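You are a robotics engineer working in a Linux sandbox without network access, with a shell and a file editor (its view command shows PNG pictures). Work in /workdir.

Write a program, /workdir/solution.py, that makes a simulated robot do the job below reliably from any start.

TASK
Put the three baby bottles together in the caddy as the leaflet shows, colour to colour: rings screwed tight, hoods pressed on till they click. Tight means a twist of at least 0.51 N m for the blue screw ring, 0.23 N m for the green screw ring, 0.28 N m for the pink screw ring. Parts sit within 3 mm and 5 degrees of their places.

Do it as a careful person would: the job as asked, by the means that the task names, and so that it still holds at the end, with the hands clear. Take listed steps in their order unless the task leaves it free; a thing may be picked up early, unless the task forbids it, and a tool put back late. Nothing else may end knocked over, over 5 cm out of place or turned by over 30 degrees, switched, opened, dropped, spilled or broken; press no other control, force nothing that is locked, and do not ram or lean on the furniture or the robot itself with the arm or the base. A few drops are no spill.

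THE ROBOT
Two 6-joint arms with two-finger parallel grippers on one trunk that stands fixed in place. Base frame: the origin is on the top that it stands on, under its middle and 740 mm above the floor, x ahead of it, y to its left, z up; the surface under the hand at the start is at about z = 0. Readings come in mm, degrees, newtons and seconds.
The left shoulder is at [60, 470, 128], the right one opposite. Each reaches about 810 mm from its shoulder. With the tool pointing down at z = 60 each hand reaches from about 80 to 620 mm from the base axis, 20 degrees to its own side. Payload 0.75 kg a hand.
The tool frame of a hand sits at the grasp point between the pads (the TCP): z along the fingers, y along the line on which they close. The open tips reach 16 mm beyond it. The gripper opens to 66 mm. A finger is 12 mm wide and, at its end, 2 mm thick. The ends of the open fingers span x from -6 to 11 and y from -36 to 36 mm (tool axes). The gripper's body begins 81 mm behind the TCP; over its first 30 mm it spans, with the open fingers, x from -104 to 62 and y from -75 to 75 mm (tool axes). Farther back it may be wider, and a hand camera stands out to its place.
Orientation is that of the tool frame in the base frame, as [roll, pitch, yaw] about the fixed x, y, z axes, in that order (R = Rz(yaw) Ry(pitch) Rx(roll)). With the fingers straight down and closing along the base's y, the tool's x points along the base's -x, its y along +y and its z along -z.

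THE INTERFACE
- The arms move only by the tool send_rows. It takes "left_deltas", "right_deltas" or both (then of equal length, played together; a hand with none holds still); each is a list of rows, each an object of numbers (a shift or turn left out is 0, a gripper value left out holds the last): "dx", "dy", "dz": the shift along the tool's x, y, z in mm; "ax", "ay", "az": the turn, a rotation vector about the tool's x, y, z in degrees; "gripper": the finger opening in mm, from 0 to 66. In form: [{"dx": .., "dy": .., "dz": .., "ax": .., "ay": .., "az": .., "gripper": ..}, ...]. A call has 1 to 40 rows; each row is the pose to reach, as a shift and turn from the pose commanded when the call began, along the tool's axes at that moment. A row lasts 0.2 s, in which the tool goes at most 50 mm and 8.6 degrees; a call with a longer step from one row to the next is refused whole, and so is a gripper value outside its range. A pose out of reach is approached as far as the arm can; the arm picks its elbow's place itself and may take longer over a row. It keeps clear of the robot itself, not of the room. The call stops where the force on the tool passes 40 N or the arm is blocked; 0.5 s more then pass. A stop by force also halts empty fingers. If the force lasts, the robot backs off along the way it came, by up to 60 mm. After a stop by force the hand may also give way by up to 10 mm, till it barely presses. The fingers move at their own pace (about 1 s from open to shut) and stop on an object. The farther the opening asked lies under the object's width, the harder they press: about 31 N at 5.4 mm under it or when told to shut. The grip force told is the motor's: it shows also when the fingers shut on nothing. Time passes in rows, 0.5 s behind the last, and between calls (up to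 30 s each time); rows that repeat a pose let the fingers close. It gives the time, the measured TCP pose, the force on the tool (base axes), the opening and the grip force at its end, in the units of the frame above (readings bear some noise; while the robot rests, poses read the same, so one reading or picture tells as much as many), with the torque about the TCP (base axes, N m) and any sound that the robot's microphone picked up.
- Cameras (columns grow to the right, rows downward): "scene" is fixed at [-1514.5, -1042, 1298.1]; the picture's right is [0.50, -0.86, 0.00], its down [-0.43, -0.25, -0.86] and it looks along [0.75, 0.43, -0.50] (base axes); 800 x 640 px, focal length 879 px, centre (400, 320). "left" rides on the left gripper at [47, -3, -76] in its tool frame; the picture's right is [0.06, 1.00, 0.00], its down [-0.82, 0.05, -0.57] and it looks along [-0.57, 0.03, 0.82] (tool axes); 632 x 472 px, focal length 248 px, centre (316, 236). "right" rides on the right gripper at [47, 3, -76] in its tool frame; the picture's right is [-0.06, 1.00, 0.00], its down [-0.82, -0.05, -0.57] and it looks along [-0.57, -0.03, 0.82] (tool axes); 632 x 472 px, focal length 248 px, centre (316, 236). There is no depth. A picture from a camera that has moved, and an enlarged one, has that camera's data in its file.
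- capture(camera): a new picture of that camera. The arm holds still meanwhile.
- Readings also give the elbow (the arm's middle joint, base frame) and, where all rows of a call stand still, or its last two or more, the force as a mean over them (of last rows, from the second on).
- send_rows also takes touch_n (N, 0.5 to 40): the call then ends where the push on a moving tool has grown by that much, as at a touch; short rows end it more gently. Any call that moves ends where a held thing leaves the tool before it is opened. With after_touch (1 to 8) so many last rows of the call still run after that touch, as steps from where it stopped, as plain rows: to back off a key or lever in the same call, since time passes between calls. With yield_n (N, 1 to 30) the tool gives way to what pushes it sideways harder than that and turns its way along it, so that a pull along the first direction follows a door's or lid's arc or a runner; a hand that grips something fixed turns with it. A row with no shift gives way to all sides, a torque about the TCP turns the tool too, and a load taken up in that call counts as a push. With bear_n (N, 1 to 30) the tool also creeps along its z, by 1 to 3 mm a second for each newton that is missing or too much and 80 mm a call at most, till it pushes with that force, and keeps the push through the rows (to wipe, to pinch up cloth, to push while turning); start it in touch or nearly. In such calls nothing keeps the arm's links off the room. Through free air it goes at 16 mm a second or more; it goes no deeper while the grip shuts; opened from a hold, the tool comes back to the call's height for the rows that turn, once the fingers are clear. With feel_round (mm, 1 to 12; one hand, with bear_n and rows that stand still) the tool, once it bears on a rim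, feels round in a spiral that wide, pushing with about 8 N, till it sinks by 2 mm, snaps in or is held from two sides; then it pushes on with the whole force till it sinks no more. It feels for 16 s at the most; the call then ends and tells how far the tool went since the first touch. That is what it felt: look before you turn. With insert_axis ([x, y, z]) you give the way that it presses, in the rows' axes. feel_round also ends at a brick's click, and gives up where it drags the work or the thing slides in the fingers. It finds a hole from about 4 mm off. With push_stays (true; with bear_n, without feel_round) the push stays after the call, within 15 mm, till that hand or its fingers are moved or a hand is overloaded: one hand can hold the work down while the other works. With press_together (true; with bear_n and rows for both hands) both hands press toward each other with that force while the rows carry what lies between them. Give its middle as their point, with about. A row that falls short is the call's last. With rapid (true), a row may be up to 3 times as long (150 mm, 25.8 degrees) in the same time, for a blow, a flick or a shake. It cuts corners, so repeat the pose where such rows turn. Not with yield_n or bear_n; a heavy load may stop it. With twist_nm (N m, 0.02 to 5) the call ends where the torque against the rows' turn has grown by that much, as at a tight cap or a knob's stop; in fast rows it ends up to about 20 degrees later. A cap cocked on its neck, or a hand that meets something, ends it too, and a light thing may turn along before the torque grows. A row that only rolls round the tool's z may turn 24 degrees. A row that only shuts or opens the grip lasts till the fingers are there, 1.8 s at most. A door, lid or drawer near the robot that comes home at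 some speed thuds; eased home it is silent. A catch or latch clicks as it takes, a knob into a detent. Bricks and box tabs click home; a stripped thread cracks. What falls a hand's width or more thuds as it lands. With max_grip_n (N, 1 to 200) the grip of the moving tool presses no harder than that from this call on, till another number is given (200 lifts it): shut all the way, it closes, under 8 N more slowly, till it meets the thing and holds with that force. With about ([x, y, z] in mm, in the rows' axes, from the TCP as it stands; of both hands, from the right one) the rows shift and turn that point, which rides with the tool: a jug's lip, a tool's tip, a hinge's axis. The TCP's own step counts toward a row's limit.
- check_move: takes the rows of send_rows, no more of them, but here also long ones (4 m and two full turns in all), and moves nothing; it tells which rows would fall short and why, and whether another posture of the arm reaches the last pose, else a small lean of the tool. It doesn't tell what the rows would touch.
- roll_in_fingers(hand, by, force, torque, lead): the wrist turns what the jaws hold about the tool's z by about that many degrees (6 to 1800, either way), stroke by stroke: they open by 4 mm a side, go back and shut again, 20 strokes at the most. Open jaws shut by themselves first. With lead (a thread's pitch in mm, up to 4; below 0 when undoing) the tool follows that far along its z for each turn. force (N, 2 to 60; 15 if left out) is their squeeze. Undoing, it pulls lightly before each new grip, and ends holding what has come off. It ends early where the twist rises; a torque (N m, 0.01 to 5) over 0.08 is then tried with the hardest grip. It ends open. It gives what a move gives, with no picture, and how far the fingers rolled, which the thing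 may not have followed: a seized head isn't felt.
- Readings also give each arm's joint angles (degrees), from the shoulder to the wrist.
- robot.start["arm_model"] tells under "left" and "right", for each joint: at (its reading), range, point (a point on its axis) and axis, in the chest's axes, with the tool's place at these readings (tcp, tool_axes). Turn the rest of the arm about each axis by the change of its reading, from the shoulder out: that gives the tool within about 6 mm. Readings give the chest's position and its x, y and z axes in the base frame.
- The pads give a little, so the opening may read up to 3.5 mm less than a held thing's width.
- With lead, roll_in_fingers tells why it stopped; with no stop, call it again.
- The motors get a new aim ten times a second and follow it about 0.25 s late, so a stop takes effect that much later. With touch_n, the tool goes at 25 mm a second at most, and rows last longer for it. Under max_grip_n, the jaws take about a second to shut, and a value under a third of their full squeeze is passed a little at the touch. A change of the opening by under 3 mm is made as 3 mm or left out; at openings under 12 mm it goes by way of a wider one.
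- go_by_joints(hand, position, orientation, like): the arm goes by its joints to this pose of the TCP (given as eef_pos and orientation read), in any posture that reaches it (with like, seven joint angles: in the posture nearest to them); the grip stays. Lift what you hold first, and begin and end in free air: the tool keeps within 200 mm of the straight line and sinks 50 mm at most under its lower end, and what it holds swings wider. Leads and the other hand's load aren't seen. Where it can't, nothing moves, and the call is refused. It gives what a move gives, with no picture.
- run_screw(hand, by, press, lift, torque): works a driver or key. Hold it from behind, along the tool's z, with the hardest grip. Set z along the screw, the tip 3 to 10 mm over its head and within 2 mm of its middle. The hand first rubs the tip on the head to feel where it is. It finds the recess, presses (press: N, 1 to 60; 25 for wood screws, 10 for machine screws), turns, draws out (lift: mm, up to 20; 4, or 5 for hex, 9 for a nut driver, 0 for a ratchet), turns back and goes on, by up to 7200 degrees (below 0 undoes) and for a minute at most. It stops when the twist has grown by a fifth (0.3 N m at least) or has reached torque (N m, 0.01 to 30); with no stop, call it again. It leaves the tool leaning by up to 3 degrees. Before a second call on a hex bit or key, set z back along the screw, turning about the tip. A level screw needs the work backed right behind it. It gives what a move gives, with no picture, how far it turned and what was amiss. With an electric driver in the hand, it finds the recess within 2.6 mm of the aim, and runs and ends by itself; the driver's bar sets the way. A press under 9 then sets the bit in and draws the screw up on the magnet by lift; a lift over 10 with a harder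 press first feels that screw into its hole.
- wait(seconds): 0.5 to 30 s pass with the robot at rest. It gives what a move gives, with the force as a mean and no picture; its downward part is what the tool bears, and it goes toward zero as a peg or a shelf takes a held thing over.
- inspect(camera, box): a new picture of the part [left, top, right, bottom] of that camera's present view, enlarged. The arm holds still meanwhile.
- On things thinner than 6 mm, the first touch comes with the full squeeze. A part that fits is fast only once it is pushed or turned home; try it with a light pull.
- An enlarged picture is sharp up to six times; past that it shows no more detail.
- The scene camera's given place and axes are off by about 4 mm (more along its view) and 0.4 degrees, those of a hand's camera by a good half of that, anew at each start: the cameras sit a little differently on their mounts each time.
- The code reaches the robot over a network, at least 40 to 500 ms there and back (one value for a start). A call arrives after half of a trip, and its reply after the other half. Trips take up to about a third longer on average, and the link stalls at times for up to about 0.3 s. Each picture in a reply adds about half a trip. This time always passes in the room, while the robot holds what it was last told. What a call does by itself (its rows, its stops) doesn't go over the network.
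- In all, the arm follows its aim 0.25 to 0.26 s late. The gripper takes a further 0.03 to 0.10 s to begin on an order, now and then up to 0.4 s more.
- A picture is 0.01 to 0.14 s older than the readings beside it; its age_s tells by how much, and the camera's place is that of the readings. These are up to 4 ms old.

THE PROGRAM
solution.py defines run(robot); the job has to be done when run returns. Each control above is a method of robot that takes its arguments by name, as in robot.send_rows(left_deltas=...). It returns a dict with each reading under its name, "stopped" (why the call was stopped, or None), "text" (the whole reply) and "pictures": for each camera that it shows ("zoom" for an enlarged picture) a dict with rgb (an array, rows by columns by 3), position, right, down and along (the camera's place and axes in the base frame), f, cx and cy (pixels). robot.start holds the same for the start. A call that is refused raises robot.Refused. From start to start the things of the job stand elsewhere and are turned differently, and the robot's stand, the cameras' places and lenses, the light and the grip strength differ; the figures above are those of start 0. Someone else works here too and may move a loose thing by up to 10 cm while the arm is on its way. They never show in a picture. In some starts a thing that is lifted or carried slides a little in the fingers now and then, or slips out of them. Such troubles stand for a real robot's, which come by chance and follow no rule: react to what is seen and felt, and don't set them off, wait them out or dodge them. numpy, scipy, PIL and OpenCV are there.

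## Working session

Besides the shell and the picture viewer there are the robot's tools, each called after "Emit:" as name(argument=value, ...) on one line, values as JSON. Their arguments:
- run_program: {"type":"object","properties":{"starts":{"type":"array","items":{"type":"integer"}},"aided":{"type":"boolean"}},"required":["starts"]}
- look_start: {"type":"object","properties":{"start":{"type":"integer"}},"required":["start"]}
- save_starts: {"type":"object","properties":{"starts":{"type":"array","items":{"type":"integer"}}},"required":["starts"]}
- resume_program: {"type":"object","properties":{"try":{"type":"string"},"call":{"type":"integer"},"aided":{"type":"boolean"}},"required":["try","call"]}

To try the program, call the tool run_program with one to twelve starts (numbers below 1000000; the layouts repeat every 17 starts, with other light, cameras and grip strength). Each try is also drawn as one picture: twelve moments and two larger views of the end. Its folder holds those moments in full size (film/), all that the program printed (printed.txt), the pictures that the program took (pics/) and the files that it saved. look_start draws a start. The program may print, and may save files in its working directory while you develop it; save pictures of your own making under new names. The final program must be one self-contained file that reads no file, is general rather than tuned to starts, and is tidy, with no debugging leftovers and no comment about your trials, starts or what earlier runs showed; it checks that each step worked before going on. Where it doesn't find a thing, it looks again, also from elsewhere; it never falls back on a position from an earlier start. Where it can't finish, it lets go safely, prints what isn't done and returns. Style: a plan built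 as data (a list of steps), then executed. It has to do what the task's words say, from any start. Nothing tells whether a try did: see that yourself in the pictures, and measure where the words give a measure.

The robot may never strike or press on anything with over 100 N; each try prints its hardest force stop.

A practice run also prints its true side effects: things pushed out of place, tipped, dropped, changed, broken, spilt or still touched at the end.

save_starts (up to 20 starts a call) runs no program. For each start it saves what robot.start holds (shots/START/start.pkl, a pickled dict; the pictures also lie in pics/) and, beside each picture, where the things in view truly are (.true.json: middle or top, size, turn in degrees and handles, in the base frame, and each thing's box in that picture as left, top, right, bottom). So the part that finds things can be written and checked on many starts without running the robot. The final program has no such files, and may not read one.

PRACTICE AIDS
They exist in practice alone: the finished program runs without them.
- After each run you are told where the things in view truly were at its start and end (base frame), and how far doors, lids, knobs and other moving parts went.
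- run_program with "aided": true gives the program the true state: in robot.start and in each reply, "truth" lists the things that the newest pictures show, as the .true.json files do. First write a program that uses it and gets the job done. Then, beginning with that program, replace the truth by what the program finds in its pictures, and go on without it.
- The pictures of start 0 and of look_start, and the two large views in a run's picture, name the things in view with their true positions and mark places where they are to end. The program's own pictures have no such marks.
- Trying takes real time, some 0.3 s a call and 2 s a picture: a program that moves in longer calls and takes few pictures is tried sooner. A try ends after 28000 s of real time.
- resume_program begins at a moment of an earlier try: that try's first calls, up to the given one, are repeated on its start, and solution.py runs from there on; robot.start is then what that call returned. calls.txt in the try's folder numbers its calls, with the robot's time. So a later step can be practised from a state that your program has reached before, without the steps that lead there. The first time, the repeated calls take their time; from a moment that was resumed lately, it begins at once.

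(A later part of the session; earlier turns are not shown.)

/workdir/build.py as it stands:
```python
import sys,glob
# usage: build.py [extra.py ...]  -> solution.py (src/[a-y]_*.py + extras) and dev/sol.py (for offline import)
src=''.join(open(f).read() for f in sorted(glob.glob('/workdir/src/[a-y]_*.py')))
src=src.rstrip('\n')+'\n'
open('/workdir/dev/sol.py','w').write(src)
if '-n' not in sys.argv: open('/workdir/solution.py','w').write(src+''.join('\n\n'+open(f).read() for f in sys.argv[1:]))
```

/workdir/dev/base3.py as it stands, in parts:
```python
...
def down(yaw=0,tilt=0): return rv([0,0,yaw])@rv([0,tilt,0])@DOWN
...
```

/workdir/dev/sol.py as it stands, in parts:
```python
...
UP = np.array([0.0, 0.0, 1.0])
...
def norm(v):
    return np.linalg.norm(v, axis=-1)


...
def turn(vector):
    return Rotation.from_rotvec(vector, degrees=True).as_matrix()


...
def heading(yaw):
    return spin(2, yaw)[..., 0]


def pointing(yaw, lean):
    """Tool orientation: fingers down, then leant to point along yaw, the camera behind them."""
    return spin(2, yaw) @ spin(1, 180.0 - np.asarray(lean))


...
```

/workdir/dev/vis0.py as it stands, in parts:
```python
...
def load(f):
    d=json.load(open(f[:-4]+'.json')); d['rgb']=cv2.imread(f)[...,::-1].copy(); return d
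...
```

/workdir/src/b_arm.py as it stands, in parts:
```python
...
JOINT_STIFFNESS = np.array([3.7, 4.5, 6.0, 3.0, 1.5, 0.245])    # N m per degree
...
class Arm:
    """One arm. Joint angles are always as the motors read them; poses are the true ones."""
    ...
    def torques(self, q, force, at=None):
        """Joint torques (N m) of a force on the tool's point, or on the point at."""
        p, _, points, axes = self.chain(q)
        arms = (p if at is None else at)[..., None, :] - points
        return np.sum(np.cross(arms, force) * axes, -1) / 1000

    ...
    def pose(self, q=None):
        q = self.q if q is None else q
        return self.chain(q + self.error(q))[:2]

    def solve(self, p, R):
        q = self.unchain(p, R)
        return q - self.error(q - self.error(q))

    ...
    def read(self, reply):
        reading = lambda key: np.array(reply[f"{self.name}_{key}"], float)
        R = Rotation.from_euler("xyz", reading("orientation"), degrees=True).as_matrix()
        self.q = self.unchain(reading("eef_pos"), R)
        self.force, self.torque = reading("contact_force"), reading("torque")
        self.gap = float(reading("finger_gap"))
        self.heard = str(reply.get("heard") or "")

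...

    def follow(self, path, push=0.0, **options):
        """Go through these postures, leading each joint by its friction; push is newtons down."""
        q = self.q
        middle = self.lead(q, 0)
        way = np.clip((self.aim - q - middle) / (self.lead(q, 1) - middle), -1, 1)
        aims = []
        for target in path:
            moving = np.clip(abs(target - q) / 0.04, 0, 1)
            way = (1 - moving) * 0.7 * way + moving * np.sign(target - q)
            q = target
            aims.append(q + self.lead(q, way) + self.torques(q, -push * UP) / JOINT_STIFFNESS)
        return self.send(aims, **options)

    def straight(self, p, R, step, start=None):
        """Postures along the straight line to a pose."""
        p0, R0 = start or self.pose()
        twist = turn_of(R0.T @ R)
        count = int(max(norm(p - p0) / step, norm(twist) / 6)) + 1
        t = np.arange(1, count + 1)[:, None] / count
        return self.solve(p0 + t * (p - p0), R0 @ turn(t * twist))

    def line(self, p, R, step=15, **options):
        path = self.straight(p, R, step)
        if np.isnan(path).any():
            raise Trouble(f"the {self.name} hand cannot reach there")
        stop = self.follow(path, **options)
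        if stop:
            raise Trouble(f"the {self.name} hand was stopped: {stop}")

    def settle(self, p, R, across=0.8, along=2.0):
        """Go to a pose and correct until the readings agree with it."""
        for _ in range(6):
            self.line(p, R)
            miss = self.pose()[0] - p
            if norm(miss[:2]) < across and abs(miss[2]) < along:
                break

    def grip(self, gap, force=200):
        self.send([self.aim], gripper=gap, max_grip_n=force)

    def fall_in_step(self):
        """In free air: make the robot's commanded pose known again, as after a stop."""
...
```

```bash
cd /workdir; for r in 012 013 014 015 016 019 020 021; do echo == $r; ls runs/${r}_start14 | tr '\n' ' '; echo; wc -l runs/${r}_start14/calls.txt; head -3 runs/${r}_start14/printed.txt | cut -c1-200; done; tail -30 runs/014_start14/printed.txt | cut -c1-220; tail -30 runs/013_start14/printed.txt | cut -c1-220
```

```text
== 012
calls.txt film film.png log.pkl pics printed.txt solution.py 
20 runs/012_start14/calls.txt
1 sync [ 0.26  1.44 -0.13 -0.01  0.12  0.1 ] 2.0 None
2 sync [ 0.26  1.87 -0.25 -0.22 -0.24  0.21] 3.0 None
3 r [ 330. -273.  170.] err [-0.37 -0.39  0.36] [-0.21 -0.19 -0.07] F [10.3, 4.7, 2.8] [-0.16, 0.23, 0.16]  
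== 013
calls.txt film film.png log.pkl pics printed.txt solution.py 
68 runs/013_start14/calls.txt
1 sync [ 0.26  1.44 -0.13 -0.01  0.12  0.1 ] 2.0 None
2 sync [ 0.2   1.82 -0.1  -0.22 -0.34  0.25] 3.0 None
3 r [ 330. -273.  170.] err [-0.67 -0.18 -0.43] [-0.25 -0.26 -0.02] F [10.7, 5.1, 2.5] [-0.16, 0.21, 0.15]  
== 014
calls.txt film film.png log.pkl pics printed.txt solution.py 
72 runs/014_start14/calls.txt
time_s: 85.6
left_eef_pos: [342.6, 60.9, 128.2]
left_orientation: [178.9, -1.0, 130.3]
== 015
calls.txt film film.png log.pkl printed.txt solution.py 
123 runs/015_start14/calls.txt
      ring [339.0, 59.0, 119.0] [111.0, 127.0] 0 rel 127.0 bottle [339.0, 59.0, 63.0] 10.0 0 teat [339.0, 60.0, 133.0] 294.0
1 grip 62.4 0.0  
2 l [339.  59. 129.] err [ 0.03  0.55 -0.36] [ 0.13 -0.08 -0.13] F [1.1, -2.7, 1.7] [0.13, 0.08, 0.0]  
== 016
calls.txt film film.png log.pkl pics printed.txt solution.py 
148 runs/016_start14/calls.txt
1 l [339.  59. 200.] err [-0.33  0.6  -1.25] [ 0.07 -0.12  0.05] F [-11.3, 15.0, -6.9] [-0.2, -0.23, 0.02]  
2 l [339. 159. 240.] err [ 0.49 -0.17 -1.13] [ 0.08  0.31 -0.33] F [10.8, -12.2, 5.0] [-0.2, -0.28, -0.02]  
3 r [ 330. -150.  240.] err [-0.07 -1.27 -1.77] [ 0.42  0.54 -0.31] F [1.8, 0.9, 5.1] [0.21, 0.15, 0.21]  
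== 019
calls.txt film film.png log.pkl pics printed.txt solution.py 
156 runs/019_start14/calls.txt
1 l [339.  59. 200.] err [-0.33  0.6  -1.25] [ 0.07 -0.12  0.05] F [-11.3, 15.0, -6.9] [-0.2, -0.23, 0.02]  
2 l [339. 209. 240.] err [-1.91  0.2  -0.63] [ 0.16  0.02 -0.09] F [9.8, -9.3, 4.3] [-0.3, -0.2, 0.0]  
3 l [339. 209. 240.] err [-0.2   0.18  2.8 ] [-0.17 -0.25 -0.31] F [-6.2, 6.3, -4.8] [0.06, 0.17, 0.0]  
== 020
calls.txt film film.png log.pkl pics printed.txt solution.py 
146 runs/020_start14/calls.txt
1 l [339.  59. 200.] err [-0.33  0.6  -1.25] [ 0.07 -0.12  0.05] F [-11.3, 15.0, -6.9] [-0.2, -0.23, 0.02]  
2 l [339. 209. 240.] err [-1.51  0.59 -0.32] [0.02 0.03 0.01] F [9.9, -9.3, 4.5] [-0.28, -0.18, 0.0]  
3 l [339. 209. 240.] err [0.1  0.08 2.5 ] [-0.11 -0.37 -0.21] F [-9.4, 8.6, -8.2] [-0.15, -0.25, 0.0]  
== 021
calls.txt film film.png log.pkl pics printed.txt solution.py 
178 runs/021_start14/calls.txt
1 grip 65.6 0.0  
2 l [339.  59. 200.] err [-0.43  0.09 -3.74] [0.12 0.11 0.15] F [-10.5, 14.4, -7.3] [-0.34, -0.07, 0.04]  
3 l [300. 330. 240.] err [ 1.12  0.15 -0.45] [ 0.13 -0.    0.03] F [9.4, -6.4, 4.0] [-0.2, -0.22, 0.0]  
1 l t 114.1 [339.75  60.01 156.29] yaw 162.0 F [-7.3, 10.0, -6.2] [-0.27, -0.15, 0.01] gap 65.6 0.0 the force on the tool changed by as much as was asked; the commanded pose is now the measured one {'fingers rolled': 160
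     ['stopped: the force on the tool changed by as much as was asked; the commanded pose is now the measured one', 'fingers rolled: 160.0', 'strokes: 2']
      blue screw ring [340.0, 59.0, 119.0] yaw -22.0 tilt 0 [111.0, 127.0]
      blue baby bottle [340.0, 59.0, 63.0] yaw -149.0 tilt 0 [10.0, 116.0]
      bottle teat [340.0, 58.0, 133.0] yaw 144.0 tilt 0 [113.0, 152.0]
2 l t 162.3 [337.93  59.94 159.71] yaw 150.6 F [-1.2, 2.0, 0.2] [0.08, 0.09, 0.01] gap 5.8 16.7 the arm has no room for the strokes {'fingers rolled': 128.0, 'strokes': 4}
     ['fingers rolled: 128.0', 'strokes: 4', 'stopped: the arm has no room for the strokes']
      blue screw ring [340.0, 59.0, 119.0] yaw -99.0 tilt 0 [111.0, 127.0]
      blue baby bottle [340.0, 59.0, 63.0] yaw 135.0 tilt 0 [10.0, 116.0]
      bottle teat [339.0, 59.0, 133.0] yaw 35.0 tilt 0 [113.0, 152.0]
3 l t 211.4 [336.53  59.84 159.81] yaw 148.9 F [4.5, -6.2, 0.9] [-0.11, -0.02, -0.01] gap 52.5 0.0  {'fingers rolled': 180.0, 'strokes': 3}
     ['fingers rolled: 180.0', 'strokes: 3']
      blue screw ring [340.0, 58.0, 119.0] yaw -109.0 tilt 0 [111.0, 127.0]
      blue baby bottle [340.0, 58.0, 63.0] yaw 124.0 tilt 0 [10.0, 116.0]
      bottle teat [338.0, 58.0, 133.0] yaw -144.0 tilt 0 [113.0, 152.0]
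4 l t 258.8 [335.24  61.15 205.72] yaw -115.7 F [-7.6, 10.9, -8.8] [-0.3, -0.18, 0.0] gap 65.9 0.1 the force on the tool changed by as much as was asked; the commanded pose is now the measured one {'fingers rolled': 12.0
     ['stopped: the force on the tool changed by as much as was asked; the commanded pose is now the measured one', 'fingers rolled: 12.0', 'strokes: 1']
      blue screw ring [339.0, 59.0, 119.0] yaw -110.0 tilt 0 [111.0, 127.0]
      blue baby bottle [339.0, 59.0, 63.0] yaw 123.0 tilt 0 [10.0, 116.0]
      bottle teat [338.0, 59.0, 133.0] yaw -145.0 tilt 0 [113.0, 152.0]
5 l t 263.9 [334.84  60.95 206.84] yaw -115.7 F [3.2, -5.4, 3.2] [0.29, 0.14, 0.03] gap 0.0 16.8 the jaws are shut, and hold nothing {'fingers rolled': 0.0, 'strokes': 0}
     ['fingers rolled: 0.0', 'strokes: 0', 'stopped: the jaws are shut, and hold nothing']
      blue screw ring [339.0, 59.0, 119.0] yaw -110.0 tilt 0 [111.0, 127.0]
      blue baby bottle [339.0, 59.0, 63.0] yaw 123.0 tilt 0 [10.0, 116.0]
      bottle teat [338.0, 59.0, 133.0] yaw -145.0 tilt 0 [113.0, 152.0]
6 l t 266.1 [334.94  61.05 206.74] yaw -115.7 F [2.5, -4.3, 2.7] [0.27, 0.07, 0.03] gap 0.0 16.8 the jaws are shut, and hold nothing {'fingers rolled': 0.0, 'strokes': 0}
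     ['fingers rolled: 0.0', 'strokes: 0', 'stopped: the jaws are shut, and hold nothing']
      blue screw ring [339.0, 59.0, 119.0] yaw -110.0 tilt 0 [111.0, 127.0]
      blue baby bottle [339.0, 59.0, 63.0] yaw 123.0 tilt 0 [10.0, 116.0]
      bottle teat [338.0, 59.0, 133.0] yaw -145.0 tilt 0 [113.0, 152.0]
55 l [337.86  58.8  176.  ] err [-0.07 -0.44 -2.18] [0.26 0.08 0.1 ] F [13.3, -19.1, 4.9] [0.23, 0.21, -0.02]  
57 settled 2 [-0.06 -0.14  0.03]
      blue screw ring [338.0, 59.0, 164.0] yaw 137.0 tilt 0 [156.0, 172.0]
      bottle teat [339.0, 59.0, 133.0] yaw -54.0 tilt 0 [113.0, 152.0]
59 settled 1 [-0.47 -0.54  0.64]
      blue screw ring [338.0, 59.0, 165.0] yaw 137.0 tilt 0 [157.0, 173.0]
60 l [338.86  58.8  160.  ] err [-0.71  0.71 -4.69] [0.19 0.16 0.16] F [6.2, -9.6, 5.1] [0.26, 0.18, 0.01]  
      blue screw ring [338.0, 60.0, 143.0] yaw 137.0 tilt 0 [135.0, 151.0]
      bottle teat [339.0, 59.0, 133.0] yaw -54.0 tilt 0 [113.0, 152.0]
61 l [338.86  58.8  150.  ] err [-0.31  0.32 -0.78] [0.04 0.03 0.19] F [1.6, -4.0, 5.7] [0.26, 0.26, 0.03]  
      blue screw ring [339.0, 60.0, 137.0] yaw 137.0 tilt 0 [129.0, 145.0]
      bottle teat [339.0, 59.0, 133.0] yaw -54.0 tilt 0 [113.0, 152.0]
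62 l [338.86  58.8  142.  ] err [-0.22  0.34  0.23] [-0.04 -0.04  0.21] F [1.8, -2.7, 5.3] [0.25, 0.21, -0.02]  
      blue screw ring [339.0, 60.0, 130.0] yaw 137.0 tilt 0 [122.0, 138.0]
      bottle teat [339.0, 59.0, 133.0] yaw -54.0 tilt 0 [113.0, 152.0]
63 l [338.86  58.8  137.  ] err [-0.02  0.65 -0.06] [-0.04 -0.04  0.23] F [1.2, -3.3, 4.6] [0.25, 0.2, 0.03]  
      blue screw ring [339.0, 60.0, 125.0] yaw 137.0 tilt 0 [117.0, 133.0]
      bottle teat [339.0, 59.0, 133.0] yaw -54.0 tilt 0 [113.0, 152.0]
64 l [338.86  58.8  133.  ] err [-0.32  0.24 -1.65] [0.19 0.15 0.04] F [-2.1, 2.3, 1.1] [-0.02, -0.05, 0.04]  
      blue screw ring [339.0, 60.0, 119.0] yaw 137.0 tilt 1 [111.0, 128.0]
      bottle teat [338.0, 61.0, 133.0] yaw -56.0 tilt 1 [113.0, 153.0]
65 l [338.86  58.8  129.  ] err [ 0.38 -0.15  1.86] [-0.11 -0.11 -0.05] F [11.2, -15.6, 4.0] [0.21, 0.2, -0.02]  
      blue screw ring [339.0, 59.0, 119.0] yaw 137.0 tilt 0 [111.0, 127.0]
      bottle teat [339.0, 60.0, 133.0] yaw -56.0 tilt 0 [113.0, 152.0]
66 l [338.86  58.8  125.  ] err [ 1.07 -0.74  5.78] [-0.42 -0.37  0.05] F [5.4, -7.3, 16.9] [0.33, 0.19, 0.03]  
      blue screw ring [340.0, 58.0, 119.0] yaw 137.0 tilt 0 [111.0, 127.0]
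      bottle teat [339.0, 59.0, 132.0] yaw -56.0 tilt 0 [113.0, 152.0]
67 l [338.86  58.8  120.  ] err [ 1.36 -1.11 10.8 ] [-1.03 -0.89  0.07] F [6.2, -9.5, 20.6] [0.35, 0.22, 0.01]  
      blue screw ring [340.0, 58.0, 119.0] yaw 138.0 tilt 1 [110.0, 127.0]
      bottle teat [340.0, 58.0, 132.0] yaw -56.0 tilt 1 [113.0, 152.0]
```

```bash
cd /workdir; tail -42 runs/015_start14/printed.txt | cut -c1-200; tail -3 runs/015_start14/calls.txt | cut -c1-200; sed -n '/^def run/,$p' runs/015_start14/solution.py; python3 - <<'EOF'
import pickle
L=pickle.load(open('runs/015_start14/log.pkl','rb')); print(len(L),L[-1]['n']); print(L[-1]['reply']['truth'][:3])
EOF
```

```text
      ring [341.0, 57.0, 114.0] [105.0, 122.0] 1 rel 33.0 bottle [340.0, 57.0, 63.0] -15.0 1 teat [341.0, 57.0, 132.0] 293.0
34 l [339.  59. 104.] err [ 0.81 -1.85 19.37] [-2.1  -1.16  0.31] F [5.4, -8.3, 27.0] [0.22, 0.39, 0.08]  
      ring [341.0, 56.0, 113.0] [105.0, 122.0] 1 rel 354.0 bottle [340.0, 57.0, 63.0] -16.0 1 teat [341.0, 57.0, 132.0] 293.0
35 l [339.  59. 104.] err [-0.1  -1.85 18.55] [-1.82 -1.18  0.42] F [-5.2, 8.7, 15.6] [-0.44, 0.04, 0.1]  
      ring [339.0, 57.0, 113.0] [105.0, 121.0] 1 rel 315.0 bottle [340.0, 57.0, 63.0] -17.0 1 teat [339.0, 57.0, 132.0] 293.0
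36 l [339.  59. 104.] err [-0.29 -1.76 17.76] [-1.87 -0.82  0.92] F [-1.8, 2.2, 19.9] [0.07, 0.55, 0.21]  
      ring [340.0, 57.0, 113.0] [105.0, 121.0] 0 rel 305.0 bottle [340.0, 57.0, 63.0] -47.0 0 teat [340.0, 58.0, 132.0] 293.0
37 l [339.  59. 104.] err [-0.29 -1.26 17.34] [-1.62 -0.91  1.01] F [-6.6, 8.4, 17.6] [0.0, 0.23, 0.23]  
      ring [340.0, 57.0, 113.0] [105.0, 121.0] 0 rel 305.0 bottle [340.0, 57.0, 63.0] -87.0 0 teat [341.0, 58.0, 132.0] 293.0
38 l [339.  59. 123.] err [ 0.55 -2.07  0.81] [-0.15 -0.07  0.18] F [-10.1, 13.9, -0.7] [-0.46, -0.16, 0.02]  
39 grip 62.4 0.1  
40 l [339.  59. 123.] err [-0.15  1.05 -2.84] [ 0.29  0.24 -0.11] F [0.8, -0.7, -4.5] [-0.19, -0.13, -0.02]  
42 settled 2 [-0.26 -0.74 -0.1 ]
43 grip 47.0 32.4  
      ring [339.0, 58.0, 113.0] [105.0, 121.0] 0 rel 304.0 bottle [339.0, 58.0, 63.0] -87.0 0 teat [340.0, 58.0, 133.0] 292.0
44 l [339.  59. 103.] err [-0.4  -1.26 19.14] [-1.56 -0.96 -0.29] F [2.1, -4.9, 27.9] [0.39, 0.44, -0.1]  
      ring [340.0, 57.0, 113.0] [105.0, 121.0] 1 rel 304.0 bottle [340.0, 57.0, 63.0] -87.0 1 teat [341.0, 57.0, 133.0] 293.0
45 l [339.  59. 103.] err [ 0.3  -0.25 18.03] [-1.66 -1.01  1.42] F [-1.8, 2.1, 21.5] [0.06, 0.15, 0.27]  
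      ring [341.0, 57.0, 113.0] [105.0, 122.0] 1 rel 304.0 bottle [341.0, 58.0, 63.0] -123.0 1 teat [342.0, 57.0, 133.0] 293.0
46 l [339.  59. 103.] err [-0.09 -0.76 17.95] [-1.72 -0.83  1.12] F [-11.6, 15.6, 14.1] [-0.42, 0.06, 0.26]  
      ring [340.0, 56.0, 113.0] [104.0, 122.0] 1 rel 304.0 bottle [340.0, 57.0, 63.0] -162.0 1 teat [341.0, 55.0, 133.0] 293.0
47 l [339.  59. 103.] err [-0.8  -1.55 17.34] [-1.57 -0.91  1.01] F [-5.4, 9.3, 17.3] [-0.26, 0.23, 0.25]  
      ring [339.0, 55.0, 113.0] [104.0, 123.0] 2 rel 304.0 bottle [340.0, 57.0, 64.0] 159.0 2 teat [339.0, 54.0, 133.0] 292.0
48 l [339.  59. 103.] err [ 1.62  0.33 15.83] [-1.4  -0.96  1.21] F [-4.1, 6.0, 18.2] [-0.16, 0.04, 0.29]  
      ring [341.0, 57.0, 113.0] [105.0, 121.0] 0 rel 303.0 bottle [341.0, 58.0, 63.0] 121.0 0 teat [340.0, 56.0, 132.0] 292.0
49 l [339.  59. 123.] err [ 0.54 -0.54 -0.81] [-0.28 -0.23  0.09] F [-9.7, 15.3, -0.5] [-0.34, -0.19, 0.03]  
50 grip 62.4 0.1  
51 l [339.  59. 123.] err [ 0.44 -0.05 -0.04] [ 0.09 -0.22 -0.21] F [5.6, -8.6, 0.6] [-0.03, -0.04, -0.02]  
51 settled 0 [ 0.44 -0.05 -0.04]
52 grip 47.7 31.7  
      ring [339.0, 58.0, 113.0] [105.0, 121.0] 0 rel 303.0 bottle [339.0, 58.0, 63.0] 121.0 0 teat [338.0, 57.0, 133.0] 292.0
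53 l [339.  59. 103.] err [ 0.81 -0.18 19.02] [-1.17 -0.85 -0.2 ] F [2.8, -5.5, 28.1] [0.46, 0.32, 0.01]  
      ring [340.0, 57.0, 113.0] [105.0, 121.0] 1 rel 303.0 bottle [339.0, 58.0, 63.0] 121.0 1 teat [339.0, 56.0, 133.0] 292.0
54 l [339.  59. 103.] err [ 1.41 -0.06 18.93] [-1.57 -1.13  1.41] F [0.5, 0.0, 23.0] [0.12, 0.29, 0.27]  
      ring [340.0, 58.0, 113.0] [105.0, 121.0] 1 rel 303.0 bottle [340.0, 58.0, 63.0] 83.0 1 teat [339.0, 57.0, 133.0] 292.0
55 l [339.  59. 103.] err [ 0.21 -1.96 18.57] [-2.01 -0.94  1.32] F [0.0, 0.7, 24.7] [0.15, 0.46, 0.3]  
      ring [339.0, 57.0, 113.0] [105.0, 122.0] 1 rel 303.0 bottle [339.0, 58.0, 63.0] 43.0 1 teat [338.0, 57.0, 133.0] 292.0
56 l [339.  59. 103.] err [-0.49 -1.75 17.76] [-1.77 -0.91  1.12] F [-9.6, 13.6, 14.8] [-0.35, 0.15, 0.21]  
      ring [339.0, 57.0, 113.0] [105.0, 122.0] 1 rel 302.0 bottle [339.0, 58.0, 63.0] 4.0 1 teat [339.0, 58.0, 133.0] 292.0
57 l [339.  59. 103.] err [-0.39 -0.36 17.13] [-1.42 -0.82  1.31] F [0.7, -1.4, 22.8] [0.34, 0.49, 0.28]  
      ring [340.0, 58.0, 113.0] [105.0, 121.0] 1 rel 302.0 bottle [340.0, 58.0, 63.0] -35.0 1 teat [340.0, 59.0, 133.0] 292.0
58 l [339.  59. 123.] err [ 0.04 -0.94 -0.81] [-0.22 -0.15 -0.01] F [-9.6, 12.8, 0.3] [-0.39, -0.25, 0.01]  
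121 193.4 s send_rows
122 195.3 s send_rows
123 196.2 s send_rows
def run(robot):
  g=Rig(robot)
  try:
    L=Arm(g,'left',[0.06,-1.02,1.18,0.96,-1.43,-0.37]); A=Arm(g,'right',[0.59,0.28,0,-1.5,-0.25,0.7])
    LL=pickle.load(open('/workdir/runs/013_start14/log.pkl','rb')) if 0 else None
    L.qc=np.array([55.80393115705458, 27.75522624762921, 65.78473326774795, -0.9861993218628475, 85.11297675152231, 6.106733966047104])
    C=np.array([339,59,0.])
    def st():
        a=g.find('blue ring'); b=g.find('blue baby'); t=g.find('teat',C)
        print('      ring',a['centre'],a['foot_top_z'],a['tilt'],'rel',(a['yaw']-b['yaw'])%360,'bottle',b['centre'],b['yaw'],b['tilt'],'teat',t['centre'],(t['yaw']-b['yaw'])%360)
    st(); z=131
    for press in (6,12,20,20,20,20):
        L.grip(62); L.line(C+(z-2)*Z,down(30),rstep=8); L.settle(C+(z-2)*Z,down(30)); L.grip(0); st()
        for yaw in (30,-10,-50,-90,-130):
            L.line(C+(z-2-press)*Z,down(yaw),rstep=8); st()
        z=g.find('blue ring')['centre'][2]+12
        L.line(C+(z-2)*Z,down(-130))
  finally: g.save()
58 58
[{'name': 'bottle caddy', 'centre': [332.0, -25.0, 17.0], 'size': [250.0, 78.0, 34.0], 'yaw': -94.0, 'tilt': 0, 'foot_top_z': [0.0, 34.0]}, {'name': 'blue baby bottle', 'centre': [339.0, 59.0, 65.0], 'size': [50.0, 50.0, 106.0], 'yaw': -36.0, 'tilt': 2, 'foot_top_z': [12.0, 119.0]}, {'name': 'bottle teat', 'centre': [256.0, 233.0, 20.0], 'size': [34.0, 34.0, 39.0], 'yaw': -163.0, 'tilt': 0, 'foot_top_z': [0.0, 39.0]}]
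```

```bash
cd /workdir; python3 - <<'EOF'
s=open('src/b_arm.py').read()
s=s.replace('''    def follow(self, path, push=0.0, **options):
        """Go through these postures, leading each joint by its friction; push is newtons down."""''','''    def follow(self, path, push=0 * UP, **options):
        """Go through these postures, each joint led by its friction and by the push to exert."""''').replace("self.torques(q, -push * UP) / JOINT_STIFFNESS","self.torques(q, push) / JOINT_STIFFNESS")
open('src/b_arm.py','w').write(s)
EOF
cat > dev/spy.py <<'EOF'
import pickle
np.set_printoptions(precision=2,suppress=True,linewidth=170)
class Spy:
    def __init__(s,r): s._r=r; s.start=r.start; s.Refused=r.Refused; s.log=[]; s.truth=r.start.get('truth'); s.n=0; s.pics=[]
    def __getattr__(s,name):
        def f(**k):
            r=getattr(s._r,name)(**k); s.n+=1; s.truth=r.get('truth',s.truth); s.last=r
            pics={c:{a:b for a,b in p.items() if a!='rgb'} for c,p in r.get('pictures',{}).items()}
            s.log.append(dict(n=s.n,name=name,args=k,pics=pics,reply={a:b for a,b in r.items() if a!='pictures'}))
            return r
        return f
    def save(s): pickle.dump(s.log,open('log.pkl','wb'))
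    def find(s,name,near=(0,0)):
        return min([t for t in s.truth if all(w in t['name'] for w in name.split())],key=lambda t:norm(np.array(t['centre'][:2])-near[:2]))
EOF
cat > dev/e4.py <<'EOF'
def run(robot):
  g=Spy(robot)
  try:
    L=Arm(g,'left'); L.offset=np.array([0.06,-1.02,1.18,0.96,-1.43,-0.37])
    def st(tag):
        a=g.find('blue ring'); b=g.find('blue baby'); c=g.find('caddy')
        print(g.n,tag,'F',L.force,'T',L.torque,'lag6 %.2f'%(L.q-L.aim)[5],'p',L.pose()[0].round(1),'ring',a['centre'],'rel',(a['yaw']-b['yaw'])%360,'byaw',b['yaw'],'tilt',b['tilt'],'cad',c['centre'][:2],c['yaw'],L.heard)
    L.grip(62); L.line(np.array([339,59,190.]),pointing(-130,0)); L.fall_in_step()
    u=heading(-94)
    for P,F,th,yaw in ((20,0,0,-40),(20,4,3,-40),(20,8,4,-40),(25,12,4,-40)):
        C=np.array([*g.find('blue ring')['centre'][:2],0.]); B=C+10*UP
        L.settle(C+122*UP,pointing(yaw,0)); L.grip(0); st('grip')
        L.follow([L.solve(C+122*UP,pointing(yaw,0))],push=-P*UP); st('press')
        T=turn(np.cross(UP,u)*th)
        for k in range(0,9):
            stop=L.follow(L.straight(B+T@(112*UP),T@pointing(yaw-4*k,0),5),push=-P*UP+F*u); st(f'P{P} F{F} k{k}')
            if stop: print(stop); break
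        L.follow(L.straight(C+122*UP,pointing(yaw-30,0),5)); st('relax'); L.grip(62); st('open'); L.fall_in_step()
  finally: g.save()
EOF
python3 build.py dev/spy.py dev/e4.py
```

```text
(no output)
```

Emit:
resume_program(try="runs/015_start14", call=123, aided=true)

```text
start 14: the program crashed; ended at 196 s after 0 calls; force stops 0; side effects: bb ring blue is still touched; picture: runs/022_start14/film.png
truly, at the start (base frame, mm): bottle caddy middle [332.0, -25.0, 17.0], turned -94.0 degrees; blue baby bottle middle [330.0, -273.0, 53.0], turned 10.0 degrees; bottle teat middle [256.0, 233.0, 20.0], turned -163.0 degrees; green baby bottle middle [176.0, -80.0, 53.0], turned -137.0 degrees; bottle teat middle [197.0, 5.0, 20.0], turned 69.0 degrees; pink baby bottle middle [435.0, -298.0, 53.0], turned -64.0 degrees; bottle teat middle [230.0, 109.0, 20.0], turned -54.0 degrees; blue screw ring middle [397.0, 216.0, 8.0], turned 137.0 degrees; blue bottle hood middle [229.0, -277.0, 26.0], turned -165.0 degrees; green screw ring middle [432.0, 102.0, 8.0], turned 38.0 degrees; green bottle hood middle [364.0, -540.0, 26.0], turned -125.0 degrees; pink screw ring middle [418.0, 372.0, 8.0], turned -166.0 degrees; pink bottle hood middle [346.0, -369.0, 26.0], turned 48.0 degrees; baby bottle leaflet middle [602.0, 36.0, 133.0], turned -94.0 degrees
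truly, at the end (base frame, mm): bottle caddy middle [332.0, -25.0, 17.0], turned -94.0 degrees; blue baby bottle middle [339.0, 59.0, 66.0], turned -36.0 degrees; bottle teat middle [256.0, 233.0, 20.0], turned -163.0 degrees; green baby bottle middle [176.0, -80.0, 53.0], turned -137.0 degrees; bottle teat middle [197.0, 5.0, 20.0], turned 69.0 degrees; pink baby bottle middle [435.0, -298.0, 53.0], turned -64.0 degrees; bottle teat middle [341.0, 59.0, 135.0], turned -105.0 degrees; blue screw ring middle [340.0, 58.0, 116.0], turned -94.0 degrees; blue bottle hood middle [229.0, -277.0, 26.0], turned -165.0 degrees; green screw ring middle [432.0, 102.0, 8.0], turned 38.0 degrees; green bottle hood middle [364.0, -540.0, 26.0], turned -125.0 degrees; pink screw ring middle [418.0, 372.0, 8.0], turned -166.0 degrees; pink bottle hood middle [346.0, -369.0, 26.0], turned 48.0 degrees; baby bottle leaflet middle [602.0, 36.0, 133.0], turned -94.0 degrees
Traceback (most recent call last):
  File "solution.py", line 482, in run
    L=Arm(g,'left'); L.offset=np.array([0.06,-1.02,1.18,0.96,-1.43,-0.37])
  File "solution.py", line 158, in __init__
    picture = robot.start["pictures"][name]
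              ~~~~~~~~~~~~~~~~~~~~~~~^^^^^^
KeyError: 'left'
```

```bash
cd /workdir; cat runs/022*/printed.txt | cut -c1-220
```

```text
Traceback (most recent call last):
  File "solution.py", line 482, in run
    L=Arm(g,'left'); L.offset=np.array([0.06,-1.02,1.18,0.96,-1.43,-0.37])
  File "solution.py", line 158, in __init__
    picture = robot.start["pictures"][name]
              ~~~~~~~~~~~~~~~~~~~~~~~^^^^^^
KeyError: 'left'
```

```bash
cd /workdir; python3 - <<'EOF'
s=open('dev/spy.py').read()
s=s.replace("    def __init__(s,r): s._r=r; s.start=r.start; s.Refused=r.Refused; s.log=[]; s.truth=r.start.get('truth'); s.n=0; s.pics=[]\n","""    def __init__(s,r):
        s._r=r; s.start=dict(r.start); s.Refused=r.Refused; s.log=[]; s.truth=r.start.get('truth'); s.n=0; s.pics=[]
        if 'right' not in s.start.get('pictures',{}): s.start['pictures']={h:r.capture(camera=h)['pictures'][h] for h in('left','right')}
""")
open('dev/spy.py','w').write(s)
EOF
python3 build.py dev/spy.py dev/e4.py
```

```text
(no output)
```

Emit:
resume_program(try="runs/015_start14", call=123, aided=true)

```text
start 14: the program ran to its end; ended at 268 s after 63 calls; force stops 0; side effects: none; picture: runs/023_start14/film.png
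truly, at the start (base frame, mm): bottle caddy middle [332.0, -25.0, 17.0], turned -94.0 degrees; blue baby bottle middle [330.0, -273.0, 53.0], turned 10.0 degrees; bottle teat middle [256.0, 233.0, 20.0], turned -163.0 degrees; green baby bottle middle [176.0, -80.0, 53.0], turned -137.0 degrees; bottle teat middle [197.0, 5.0, 20.0], turned 69.0 degrees; pink baby bottle middle [435.0, -298.0, 53.0], turned -64.0 degrees; bottle teat middle [230.0, 109.0, 20.0], turned -54.0 degrees; blue screw ring middle [397.0, 216.0, 8.0], turned 137.0 degrees; blue bottle hood middle [229.0, -277.0, 26.0], turned -165.0 degrees; green screw ring middle [432.0, 102.0, 8.0], turned 38.0 degrees; green bottle hood middle [364.0, -540.0, 26.0], turned -125.0 degrees; pink screw ring middle [418.0, 372.0, 8.0], turned -166.0 degrees; pink bottle hood middle [346.0, -369.0, 26.0], turned 48.0 degrees; baby bottle leaflet middle [602.0, 36.0, 133.0], turned -94.0 degrees
truly, at the end (base frame, mm): bottle caddy middle [332.0, -25.0, 17.0], turned -94.0 degrees; blue baby bottle middle [339.0, 59.0, 63.0], turned -147.0 degrees; bottle teat middle [256.0, 233.0, 20.0], turned -163.0 degrees; green baby bottle middle [176.0, -80.0, 53.0], turned -137.0 degrees; bottle teat middle [197.0, 5.0, 20.0], turned 69.0 degrees; pink baby bottle middle [435.0, -298.0, 53.0], turned -64.0 degrees; bottle teat middle [339.0, 59.0, 132.0], turned 144.0 degrees; blue screw ring middle [339.0, 59.0, 113.0], turned 154.0 degrees; blue bottle hood middle [229.0, -277.0, 26.0], turned -165.0 degrees; green screw ring middle [432.0, 102.0, 8.0], turned 38.0 degrees; green bottle hood middle [364.0, -540.0, 26.0], turned -125.0 degrees; pink screw ring middle [418.0, 372.0, 8.0], turned -166.0 degrees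; pink bottle hood middle [346.0, -369.0, 26.0], turned 48.0 degrees; baby bottle leaflet middle [602.0, 36.0, 133.0], turned -94.0 degrees
-94.0 
45 relax F [ 10.8 -19.7   0.3] T [ 0.14  0.11 -0.05] lag6 -0.07 p [337.3  57.  120.7] ring [337.0, 58.0, 115.0] rel 302.0 byaw -120.0 tilt 1 cad [332.0, -25.0] -94.0 
46 open F [ 1.7 -2.7  1.6] T [0.09 0.09 0.04] lag6 -0.12 p [337.1  57.4 120.8] ring [339.0, 60.0, 113.0] rel 302.0 byaw -120.0 tilt 0 cad [332.0, -25.0] -94.0 
49 grip F [  7.2 -11.7   0.7] T [ 0.01  0.09 -0.03] lag6 0.00 p [337.4  59.9 121.4] ring [338.0, 60.0, 113.0] rel 302.0 byaw -120.0 tilt 0 cad [332.0, -25.0] -94.0 
50 press F [-11.8  13.7  18.6] T [-0.14 -0.2   0.07] lag6 0.22 p [338.   59.5 121.2] ring [338.0, 59.0, 113.0] rel 302.0 byaw -120.0 tilt 0 cad [332.0, -25.0] -94.0 
51 P25 F12 k0 F [-9.  22.8 18.4] T [-0.06 -0.02 -0.01] lag6 -0.13 p [339.1  49.5 122.3] ring [339.0, 50.0, 114.0] rel 302.0 byaw -119.0 tilt 6 cad [332.0, -25.0] -94.0 
52 P25 F12 k1 F [-10.2  20.5  18.3] T [ 0.   -0.33  0.13] lag6 0.87 p [339.4  48.3 122.1] ring [340.0, 48.0, 115.0] rel 302.0 byaw -122.0 tilt 7 cad [332.0, -25.0] -94.0 
53 P25 F12 k2 F [ 10.5 -10.7  19.3] T [ 0.12 -0.14  0.15] lag6 1.03 p [338.1  48.5 121.7] ring [338.0, 49.0, 115.0] rel 302.0 byaw -126.0 tilt 6 cad [332.0, -25.0] -94.0 
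54 P25 F12 k3 F [ 8.  -6.7 17.4] T [ 0.19 -0.09  0.15] lag6 0.82 p [337.7  48.9 121.5] ring [338.0, 49.0, 114.0] rel 302.0 byaw -130.0 tilt 6 cad [332.0, -25.0] -94.0 
55 P25 F12 k4 F [-9.9 20.2 17.4] T [-0.02 -0.21  0.25] lag6 1.22 p [337.7  48.7 121.6] ring [338.0, 49.0, 114.0] rel 302.0 byaw -133.0 tilt 6 cad [332.0, -25.0] -94.0 
56 P25 F12 k5 F [ 5.4 -2.6 25. ] T [0.12 0.04 0.43] lag6 1.87 p [337.4  48.5 121.4] ring [337.0, 49.0, 115.0] rel 301.0 byaw -136.0 tilt 6 cad [332.0, -25.0] -94.0 
57 P25 F12 k6 F [ 0.7  3.2 22.6] T [0.33 0.06 0.36] lag6 1.67 p [337.1  48.3 121.4] ring [337.0, 49.0, 115.0] rel 301.0 byaw -140.0 tilt 6 cad [332.0, -25.0] -94.0 
58 P25 F12 k7 F [-9.7 19.7 15.6] T [-0.12 -0.03  0.34] lag6 1.63 p [336.8  47.7 121.5] ring [337.0, 48.0, 115.0] rel 301.0 byaw -144.0 tilt 7 cad [332.0, -25.0] -94.0 
59 P25 F12 k8 F [  8.3 -11.4  19.4] T [0.26 0.14 0.28] lag6 1.08 p [336.2  47.6 121.7] ring [336.0, 48.0, 115.0] rel 302.0 byaw -149.0 tilt 7 cad [332.0, -25.0] -94.0 
60 relax F [  9.6 -19.8   2.1] T [0.1  0.14 0.02] lag6 0.04 p [336.   57.2 122.3] ring [336.0, 57.0, 116.0] rel 301.0 byaw -147.0 tilt 2 cad [332.0, -25.0] -94.0 
61 open F [ 2.4 -3.9  1.2] T [0.09 0.06 0.  ] lag6 0.04 p [335.9  57.4 122.2] ring [339.0, 59.0, 113.0] rel 301.0 byaw -147.0 tilt 0 cad [332.0, -25.0] -94.0
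```

```bash
cd /workdir; cat runs/023*/printed.txt | cut -c1-220
```

```text
5 grip F [-0.1  0.3  6.6] T [0.   0.18 0.01] lag6 -0.09 p [337.8  58.7 120.9] ring [338.0, 59.0, 113.0] rel 303.0 byaw -36.0 tilt 0 cad [332.0, -25.0] -94.0 
6 press F [-2.4  3.   4. ] T [-0.4  -0.19  0.02] lag6 0.11 p [337.7  58.8 120.8] ring [338.0, 59.0, 113.0] rel 303.0 byaw -36.0 tilt 0 cad [332.0, -25.0] -94.0 
7 P20 F0 k0 F [-2.3  2.4  3.4] T [-0.37 -0.17 -0.02] lag6 0.16 p [337.7  58.9 120.8] ring [338.0, 59.0, 113.0] rel 303.0 byaw -36.0 tilt 0 cad [332.0, -25.0] -94.0 
8 P20 F0 k1 F [-4.8  6.6  0.5] T [-0.43 -0.14  0.05] lag6 0.86 p [337.6  59.  120.9] ring [338.0, 59.0, 113.0] rel 302.0 byaw -39.0 tilt 0 cad [332.0, -25.0] -94.0 
9 P20 F0 k2 F [-3.2  3.2  2.4] T [-0.3  -0.16  0.06] lag6 0.74 p [337.2  58.8 120.9] ring [337.0, 59.0, 113.0] rel 302.0 byaw -43.0 tilt 0 cad [332.0, -25.0] -94.0 
10 P20 F0 k3 F [ 3.3 -6.   8.6] T [0.09 0.16 0.08] lag6 0.34 p [337.2  58.9 120.8] ring [337.0, 59.0, 113.0] rel 302.0 byaw -47.0 tilt 0 cad [332.0, -25.0] -94.0 
11 P20 F0 k4 F [  5.4 -10.   12.2] T [0.32 0.27 0.1 ] lag6 0.63 p [337.7  58.4 120.7] ring [338.0, 59.0, 113.0] rel 302.0 byaw -51.0 tilt 0 cad [332.0, -25.0] -94.0 
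12 P20 F0 k5 F [-0.7 -0.7  4.3] T [-0.36 -0.15  0.1 ] lag6 0.54 p [338.2  58.9 120.8] ring [338.0, 59.0, 113.0] rel 302.0 byaw -55.0 tilt 0 cad [332.0, -25.0] -94.0 
13 P20 F0 k6 F [-1.   0.7  5.3] T [-0.36 -0.15  0.07] lag6 0.63 p [338.1  59.2 120.8] ring [338.0, 60.0, 113.0] rel 302.0 byaw -59.0 tilt 0 cad [332.0, -25.0] -94.0 
14 P20 F0 k7 F [-0.2  0.3  4.9] T [-0.38 -0.15  0.11] lag6 0.65 p [337.9  59.3 120.8] ring [338.0, 60.0, 113.0] rel 302.0 byaw -63.0 tilt 0 cad [332.0, -25.0] -94.0 
15 P20 F0 k8 F [ 4.8 -8.7 11.4] T [0.29 0.22 0.07] lag6 0.46 p [337.6  58.8 120.7] ring [338.0, 59.0, 113.0] rel 302.0 byaw -67.0 tilt 0 cad [332.0, -25.0] -94.0 
16 relax F [-1.8  1.2 -8.1] T [-0.21 -0.24 -0.04] lag6 -0.58 p [338.8  58.9 123. ] ring [339.0, 59.0, 115.0] rel 302.0 byaw -66.0 tilt 0 cad [332.0, -25.0] -94.0 
17 open F [ 1.9 -3.7  1.6] T [ 0.1   0.08 -0.01] lag6 -0.47 p [338.8  58.7 123.4] ring [339.0, 59.0, 113.0] rel 302.0 byaw -65.0 tilt 0 cad [332.0, -25.0] -94.0 
19 grip F [ 2.6 -2.8  2.4] T [0.09 0.04 0.  ] lag6 -0.13 p [339.1  59.7 120.1] ring [340.0, 59.0, 113.0] rel 302.0 byaw -65.0 tilt 0 cad [332.0, -25.0] -94.0 
20 press F [-7.9 12.9 13.8] T [-0.22 -0.18 -0.04] lag6 -0.08 p [338.8  59.9 120.1] ring [339.0, 59.0, 113.0] rel 302.0 byaw -65.0 tilt 0 cad [332.0, -25.0] -94.0 
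21 P20 F4 k0 F [-10.2  18.3  14.9] T [-0.25 -0.02  0.09] lag6 0.09 p [339.4  53.7 120.8] ring [340.0, 54.0, 114.0] rel 302.0 byaw -65.0 tilt 3 cad [332.0, -25.0] -94.0 
22 P20 F4 k1 F [-5.9 12.2 17.7] T [ 0.12 -0.12  0.25] lag6 1.21 p [339.9  53.  121. ] ring [340.0, 53.0, 114.0] rel 302.0 byaw -68.0 tilt 4 cad [332.0, -25.0] -94.0 
23 P20 F4 k2 F [  8.8 -10.7  17.5] T [0.27 0.09 0.17] lag6 0.88 p [339.4  53.1 120.8] ring [339.0, 53.0, 114.0] rel 302.0 byaw -72.0 tilt 4 cad [332.0, -25.0] -94.0 
24 P20 F4 k3 F [-1.5  5.   4.2] T [ 0.18 -0.17  0.09] lag6 0.43 p [338.9  53.  120.8] ring [339.0, 53.0, 114.0] rel 302.0 byaw -76.0 tilt 3 cad [332.0, -25.0] -94.0 
25 P20 F4 k4 F [-9.3 16.2 16. ] T [-0.07  0.    0.25] lag6 1.04 p [339.2  52.9 120.8] ring [339.0, 53.0, 114.0] rel 302.0 byaw -80.0 tilt 3 cad [332.0, -25.0] -94.0 
26 P20 F4 k5 F [-0.1  2.2  8.2] T [-0.03 -0.1   0.15] lag6 0.64 p [339.2  52.8 120.8] ring [339.0, 53.0, 114.0] rel 302.0 byaw -84.0 tilt 4 cad [332.0, -25.0] -94.0 
27 P20 F4 k6 F [  9.2 -11.6  15.9] T [0.26 0.03 0.19] lag6 1.06 p [339.1  52.9 120.8] ring [339.0, 53.0, 114.0] rel 302.0 byaw -88.0 tilt 4 cad [332.0, -25.0] -94.0 
28 P20 F4 k7 F [ 2.4 -1.4  9. ] T [-0.03 -0.21  0.12] lag6 0.68 p [339.   52.9 120.8] ring [339.0, 53.0, 114.0] rel 302.0 byaw -92.0 tilt 4 cad [332.0, -25.0] -94.0 
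29 P20 F4 k8 F [ 3.  -2.1 10.4] T [-0.03 -0.18  0.16] lag6 0.69 p [338.9  52.9 120.8] ring [339.0, 53.0, 114.0] rel 302.0 byaw -96.0 tilt 4 cad [332.0, -25.0] -94.0 
30 relax F [ 10.5 -16.9   2.2] T [ 0.28  0.12 -0.05] lag6 -0.14 p [338.3  58.4 120. ] ring [339.0, 58.0, 113.0] rel 302.0 byaw -95.0 tilt 1 cad [332.0, -25.0] -94.0 
31 open F [ 3.3 -3.3  1.9] T [0.08 0.12 0.  ] lag6 -0.16 p [338.3  58.6 120. ] ring [339.0, 59.0, 113.0] rel 302.0 byaw -94.0 tilt 0 cad [332.0, -25.0] -94.0 
34 grip F [ 6.4 -8.6  0.3] T [ 0.03  0.11 -0.03] lag6 -0.30 p [338.9  59.6 120.6] ring [339.0, 60.0, 113.0] rel 302.0 byaw -94.0 tilt 0 cad [332.0, -25.0] -94.0 
35 press F [-7.4 12.2 13.7] T [-0.17 -0.15 -0.05] lag6 -0.26 p [339.   59.5 120.2] ring [339.0, 59.0, 113.0] rel 302.0 byaw -94.0 tilt 0 cad [332.0, -25.0] -94.0 
36 P20 F8 k0 F [-10.5  21.8  14.6] T [-0.1  -0.1  -0.01] lag6 0.03 p [339.8  50.6 121.4] ring [340.0, 51.0, 114.0] rel 302.0 byaw -93.0 tilt 5 cad [332.0, -25.0] -94.0 
37 P20 F8 k1 F [-7.6 18.9 13.5] T [-0.08 -0.23  0.16] lag6 0.68 p [339.8  49.9 121.4] ring [339.0, 51.0, 114.0] rel 302.0 byaw -96.0 tilt 5 cad [332.0, -25.0] -94.0 
38 P20 F8 k2 F [ 7.7 -5.7 17.2] T [0.16 0.08 0.17] lag6 0.86 p [339.3  49.4 121.3] ring [339.0, 50.0, 114.0] rel 302.0 byaw -100.0 tilt 5 cad [332.0, -25.0] -94.0 
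39 P20 F8 k3 F [ 10.4 -11.6  16.8] T [0.37 0.01 0.12] lag6 0.56 p [338.4  50.1 121.1] ring [338.0, 51.0, 114.0] rel 302.0 byaw -104.0 tilt 5 cad [332.0, -25.0] -94.0 
40 P20 F8 k4 F [-9.2 18.4 12.8] T [-0.16 -0.19  0.12] lag6 0.84 p [339.3  48.5 121.2] ring [339.0, 50.0, 114.0] rel 302.0 byaw -107.0 tilt 6 cad [332.0, -25.0] -94.0 
41 P20 F8 k5 F [ 10.3 -12.5  16.2] T [0.13 0.16 0.21] lag6 0.89 p [337.8  49.4 120.4] ring [337.0, 51.0, 114.0] rel 301.0 byaw -109.0 tilt 5 cad [332.0, -25.0] -94.0 
42 P20 F8 k6 F [-8.3 16.1  0.4] T [ 0.03 -0.24  0.01] lag6 0.49 p [337.7  49.3 120.6] ring [337.0, 51.0, 114.0] rel 302.0 byaw -114.0 tilt 5 cad [332.0, -25.0] -94.0 
43 P20 F8 k7 F [-8.2 13.4 -0.5] T [ 0.09 -0.18  0.02] lag6 0.20 p [337.6  48.9 120.6] ring [337.0, 50.0, 114.0] rel 302.0 byaw -118.0 tilt 5 cad [332.0, -25.0] -94.0 
44 P20 F8 k8 F [ 7.2 -8.4 14.1] T [ 0.19 -0.03  0.17] lag6 0.71 p [337.6  48.9 120.5] ring [337.0, 50.0, 114.0] rel 301.0 byaw -121.0 tilt 5 cad [332.0, -25.0] -94.0 
45 relax F [ 10.8 -19.7   0.3] T [ 0.14  0.11 -0.05] lag6 -0.07 p [337.3  57.  120.7] ring [337.0, 58.0, 115.0] rel 302.0 byaw -120.0 tilt 1 cad [332.0, -25.0] -94.0 
46 open F [ 1.7 -2.7  1.6] T [0.09 0.09 0.04] lag6 -0.12 p [337.1  57.4 120.8] ring [339.0, 60.0, 113.0] rel 302.0 byaw -120.0 tilt 0 cad [332.0, -25.0] -94.0 
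49 grip F [  7.2 -11.7   0.7] T [ 0.01  0.09 -0.03] lag6 0.00 p [337.4  59.9 121.4] ring [338.0, 60.0, 113.0] rel 302.0 byaw -120.0 tilt 0 cad [332.0, -25.0] -94.0 
50 press F [-11.8  13.7  18.6] T [-0.14 -0.2   0.07] lag6 0.22 p [338.   59.5 121.2] ring [338.0, 59.0, 113.0] rel 302.0 byaw -120.0 tilt 0 cad [332.0, -25.0] -94.0 
51 P25 F12 k0 F [-9.  22.8 18.4] T [-0.06 -0.02 -0.01] lag6 -0.13 p [339.1  49.5 122.3] ring [339.0, 50.0, 114.0] rel 302.0 byaw -119.0 tilt 6 cad [332.0, -25.0] -94.0 
52 P25 F12 k1 F [-10.2  20.5  18.3] T [ 0.   -0.33  0.13] lag6 0.87 p [339.4  48.3 122.1] ring [340.0, 48.0, 115.0] rel 302.0 byaw -122.0 tilt 7 cad [332.0, -25.0] -94.0 
53 P25 F12 k2 F [ 10.5 -10.7  19.3] T [ 0.12 -0.14  0.15] lag6 1.03 p [338.1  48.5 121.7] ring [338.0, 49.0, 115.0] rel 302.0 byaw -126.0 tilt 6 cad [332.0, -25.0] -94.0 
54 P25 F12 k3 F [ 8.  -6.7 17.4] T [ 0.19 -0.09  0.15] lag6 0.82 p [337.7  48.9 121.5] ring [338.0, 49.0, 114.0] rel 302.0 byaw -130.0 tilt 6 cad [332.0, -25.0] -94.0 
55 P25 F12 k4 F [-9.9 20.2 17.4] T [-0.02 -0.21  0.25] lag6 1.22 p [337.7  48.7 121.6] ring [338.0, 49.0, 114.0] rel 302.0 byaw -133.0 tilt 6 cad [332.0, -25.0] -94.0 
56 P25 F12 k5 F [ 5.4 -2.6 25. ] T [0.12 0.04 0.43] lag6 1.87 p [337.4  48.5 121.4] ring [337.0, 49.0, 115.0] rel 301.0 byaw -136.0 tilt 6 cad [332.0, -25.0] -94.0 
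57 P25 F12 k6 F [ 0.7  3.2 22.6] T [0.33 0.06 0.36] lag6 1.67 p [337.1  48.3 121.4] ring [337.0, 49.0, 115.0] rel 301.0 byaw -140.0 tilt 6 cad [332.0, -25.0] -94.0 
58 P25 F12 k7 F [-9.7 19.7 15.6] T [-0.12 -0.03  0.34] lag6 1.63 p [336.8  47.7 121.5] ring [337.0, 48.0, 115.0] rel 301.0 byaw -144.0 tilt 7 cad [332.0, -25.0] -94.0 
59 P25 F12 k8 F [  8.3 -11.4  19.4] T [0.26 0.14 0.28] lag6 1.08 p [336.2  47.6 121.7] ring [336.0, 48.0, 115.0] rel 302.0 byaw -149.0 tilt 7 cad [332.0, -25.0] -94.0 
60 relax F [  9.6 -19.8   2.1] T [0.1  0.14 0.02] lag6 0.04 p [336.   57.2 122.3] ring [336.0, 57.0, 116.0] rel 301.0 byaw -147.0 tilt 2 cad [332.0, -25.0] -94.0 
61 open F [ 2.4 -3.9  1.2] T [0.09 0.06 0.  ] lag6 0.04 p [335.9  57.4 122.2] ring [339.0, 59.0, 113.0] rel 301.0 byaw -147.0 tilt 0 cad [332.0, -25.0] -94.0 
```

```bash
cd /workdir; sed -i 's/for P,F,th,yaw in (.*):$/for P,F,th,yaw in ((30,6,7,-40),(30,12,7,-40),(30,18,7,-40),(38,18,7,-80),(30,12,10,-40)):/; s/range(0,9)/range(0,7)/' dev/e4.py; python3 build.py dev/spy.py dev/e4.py
```

```text
(no output)
```

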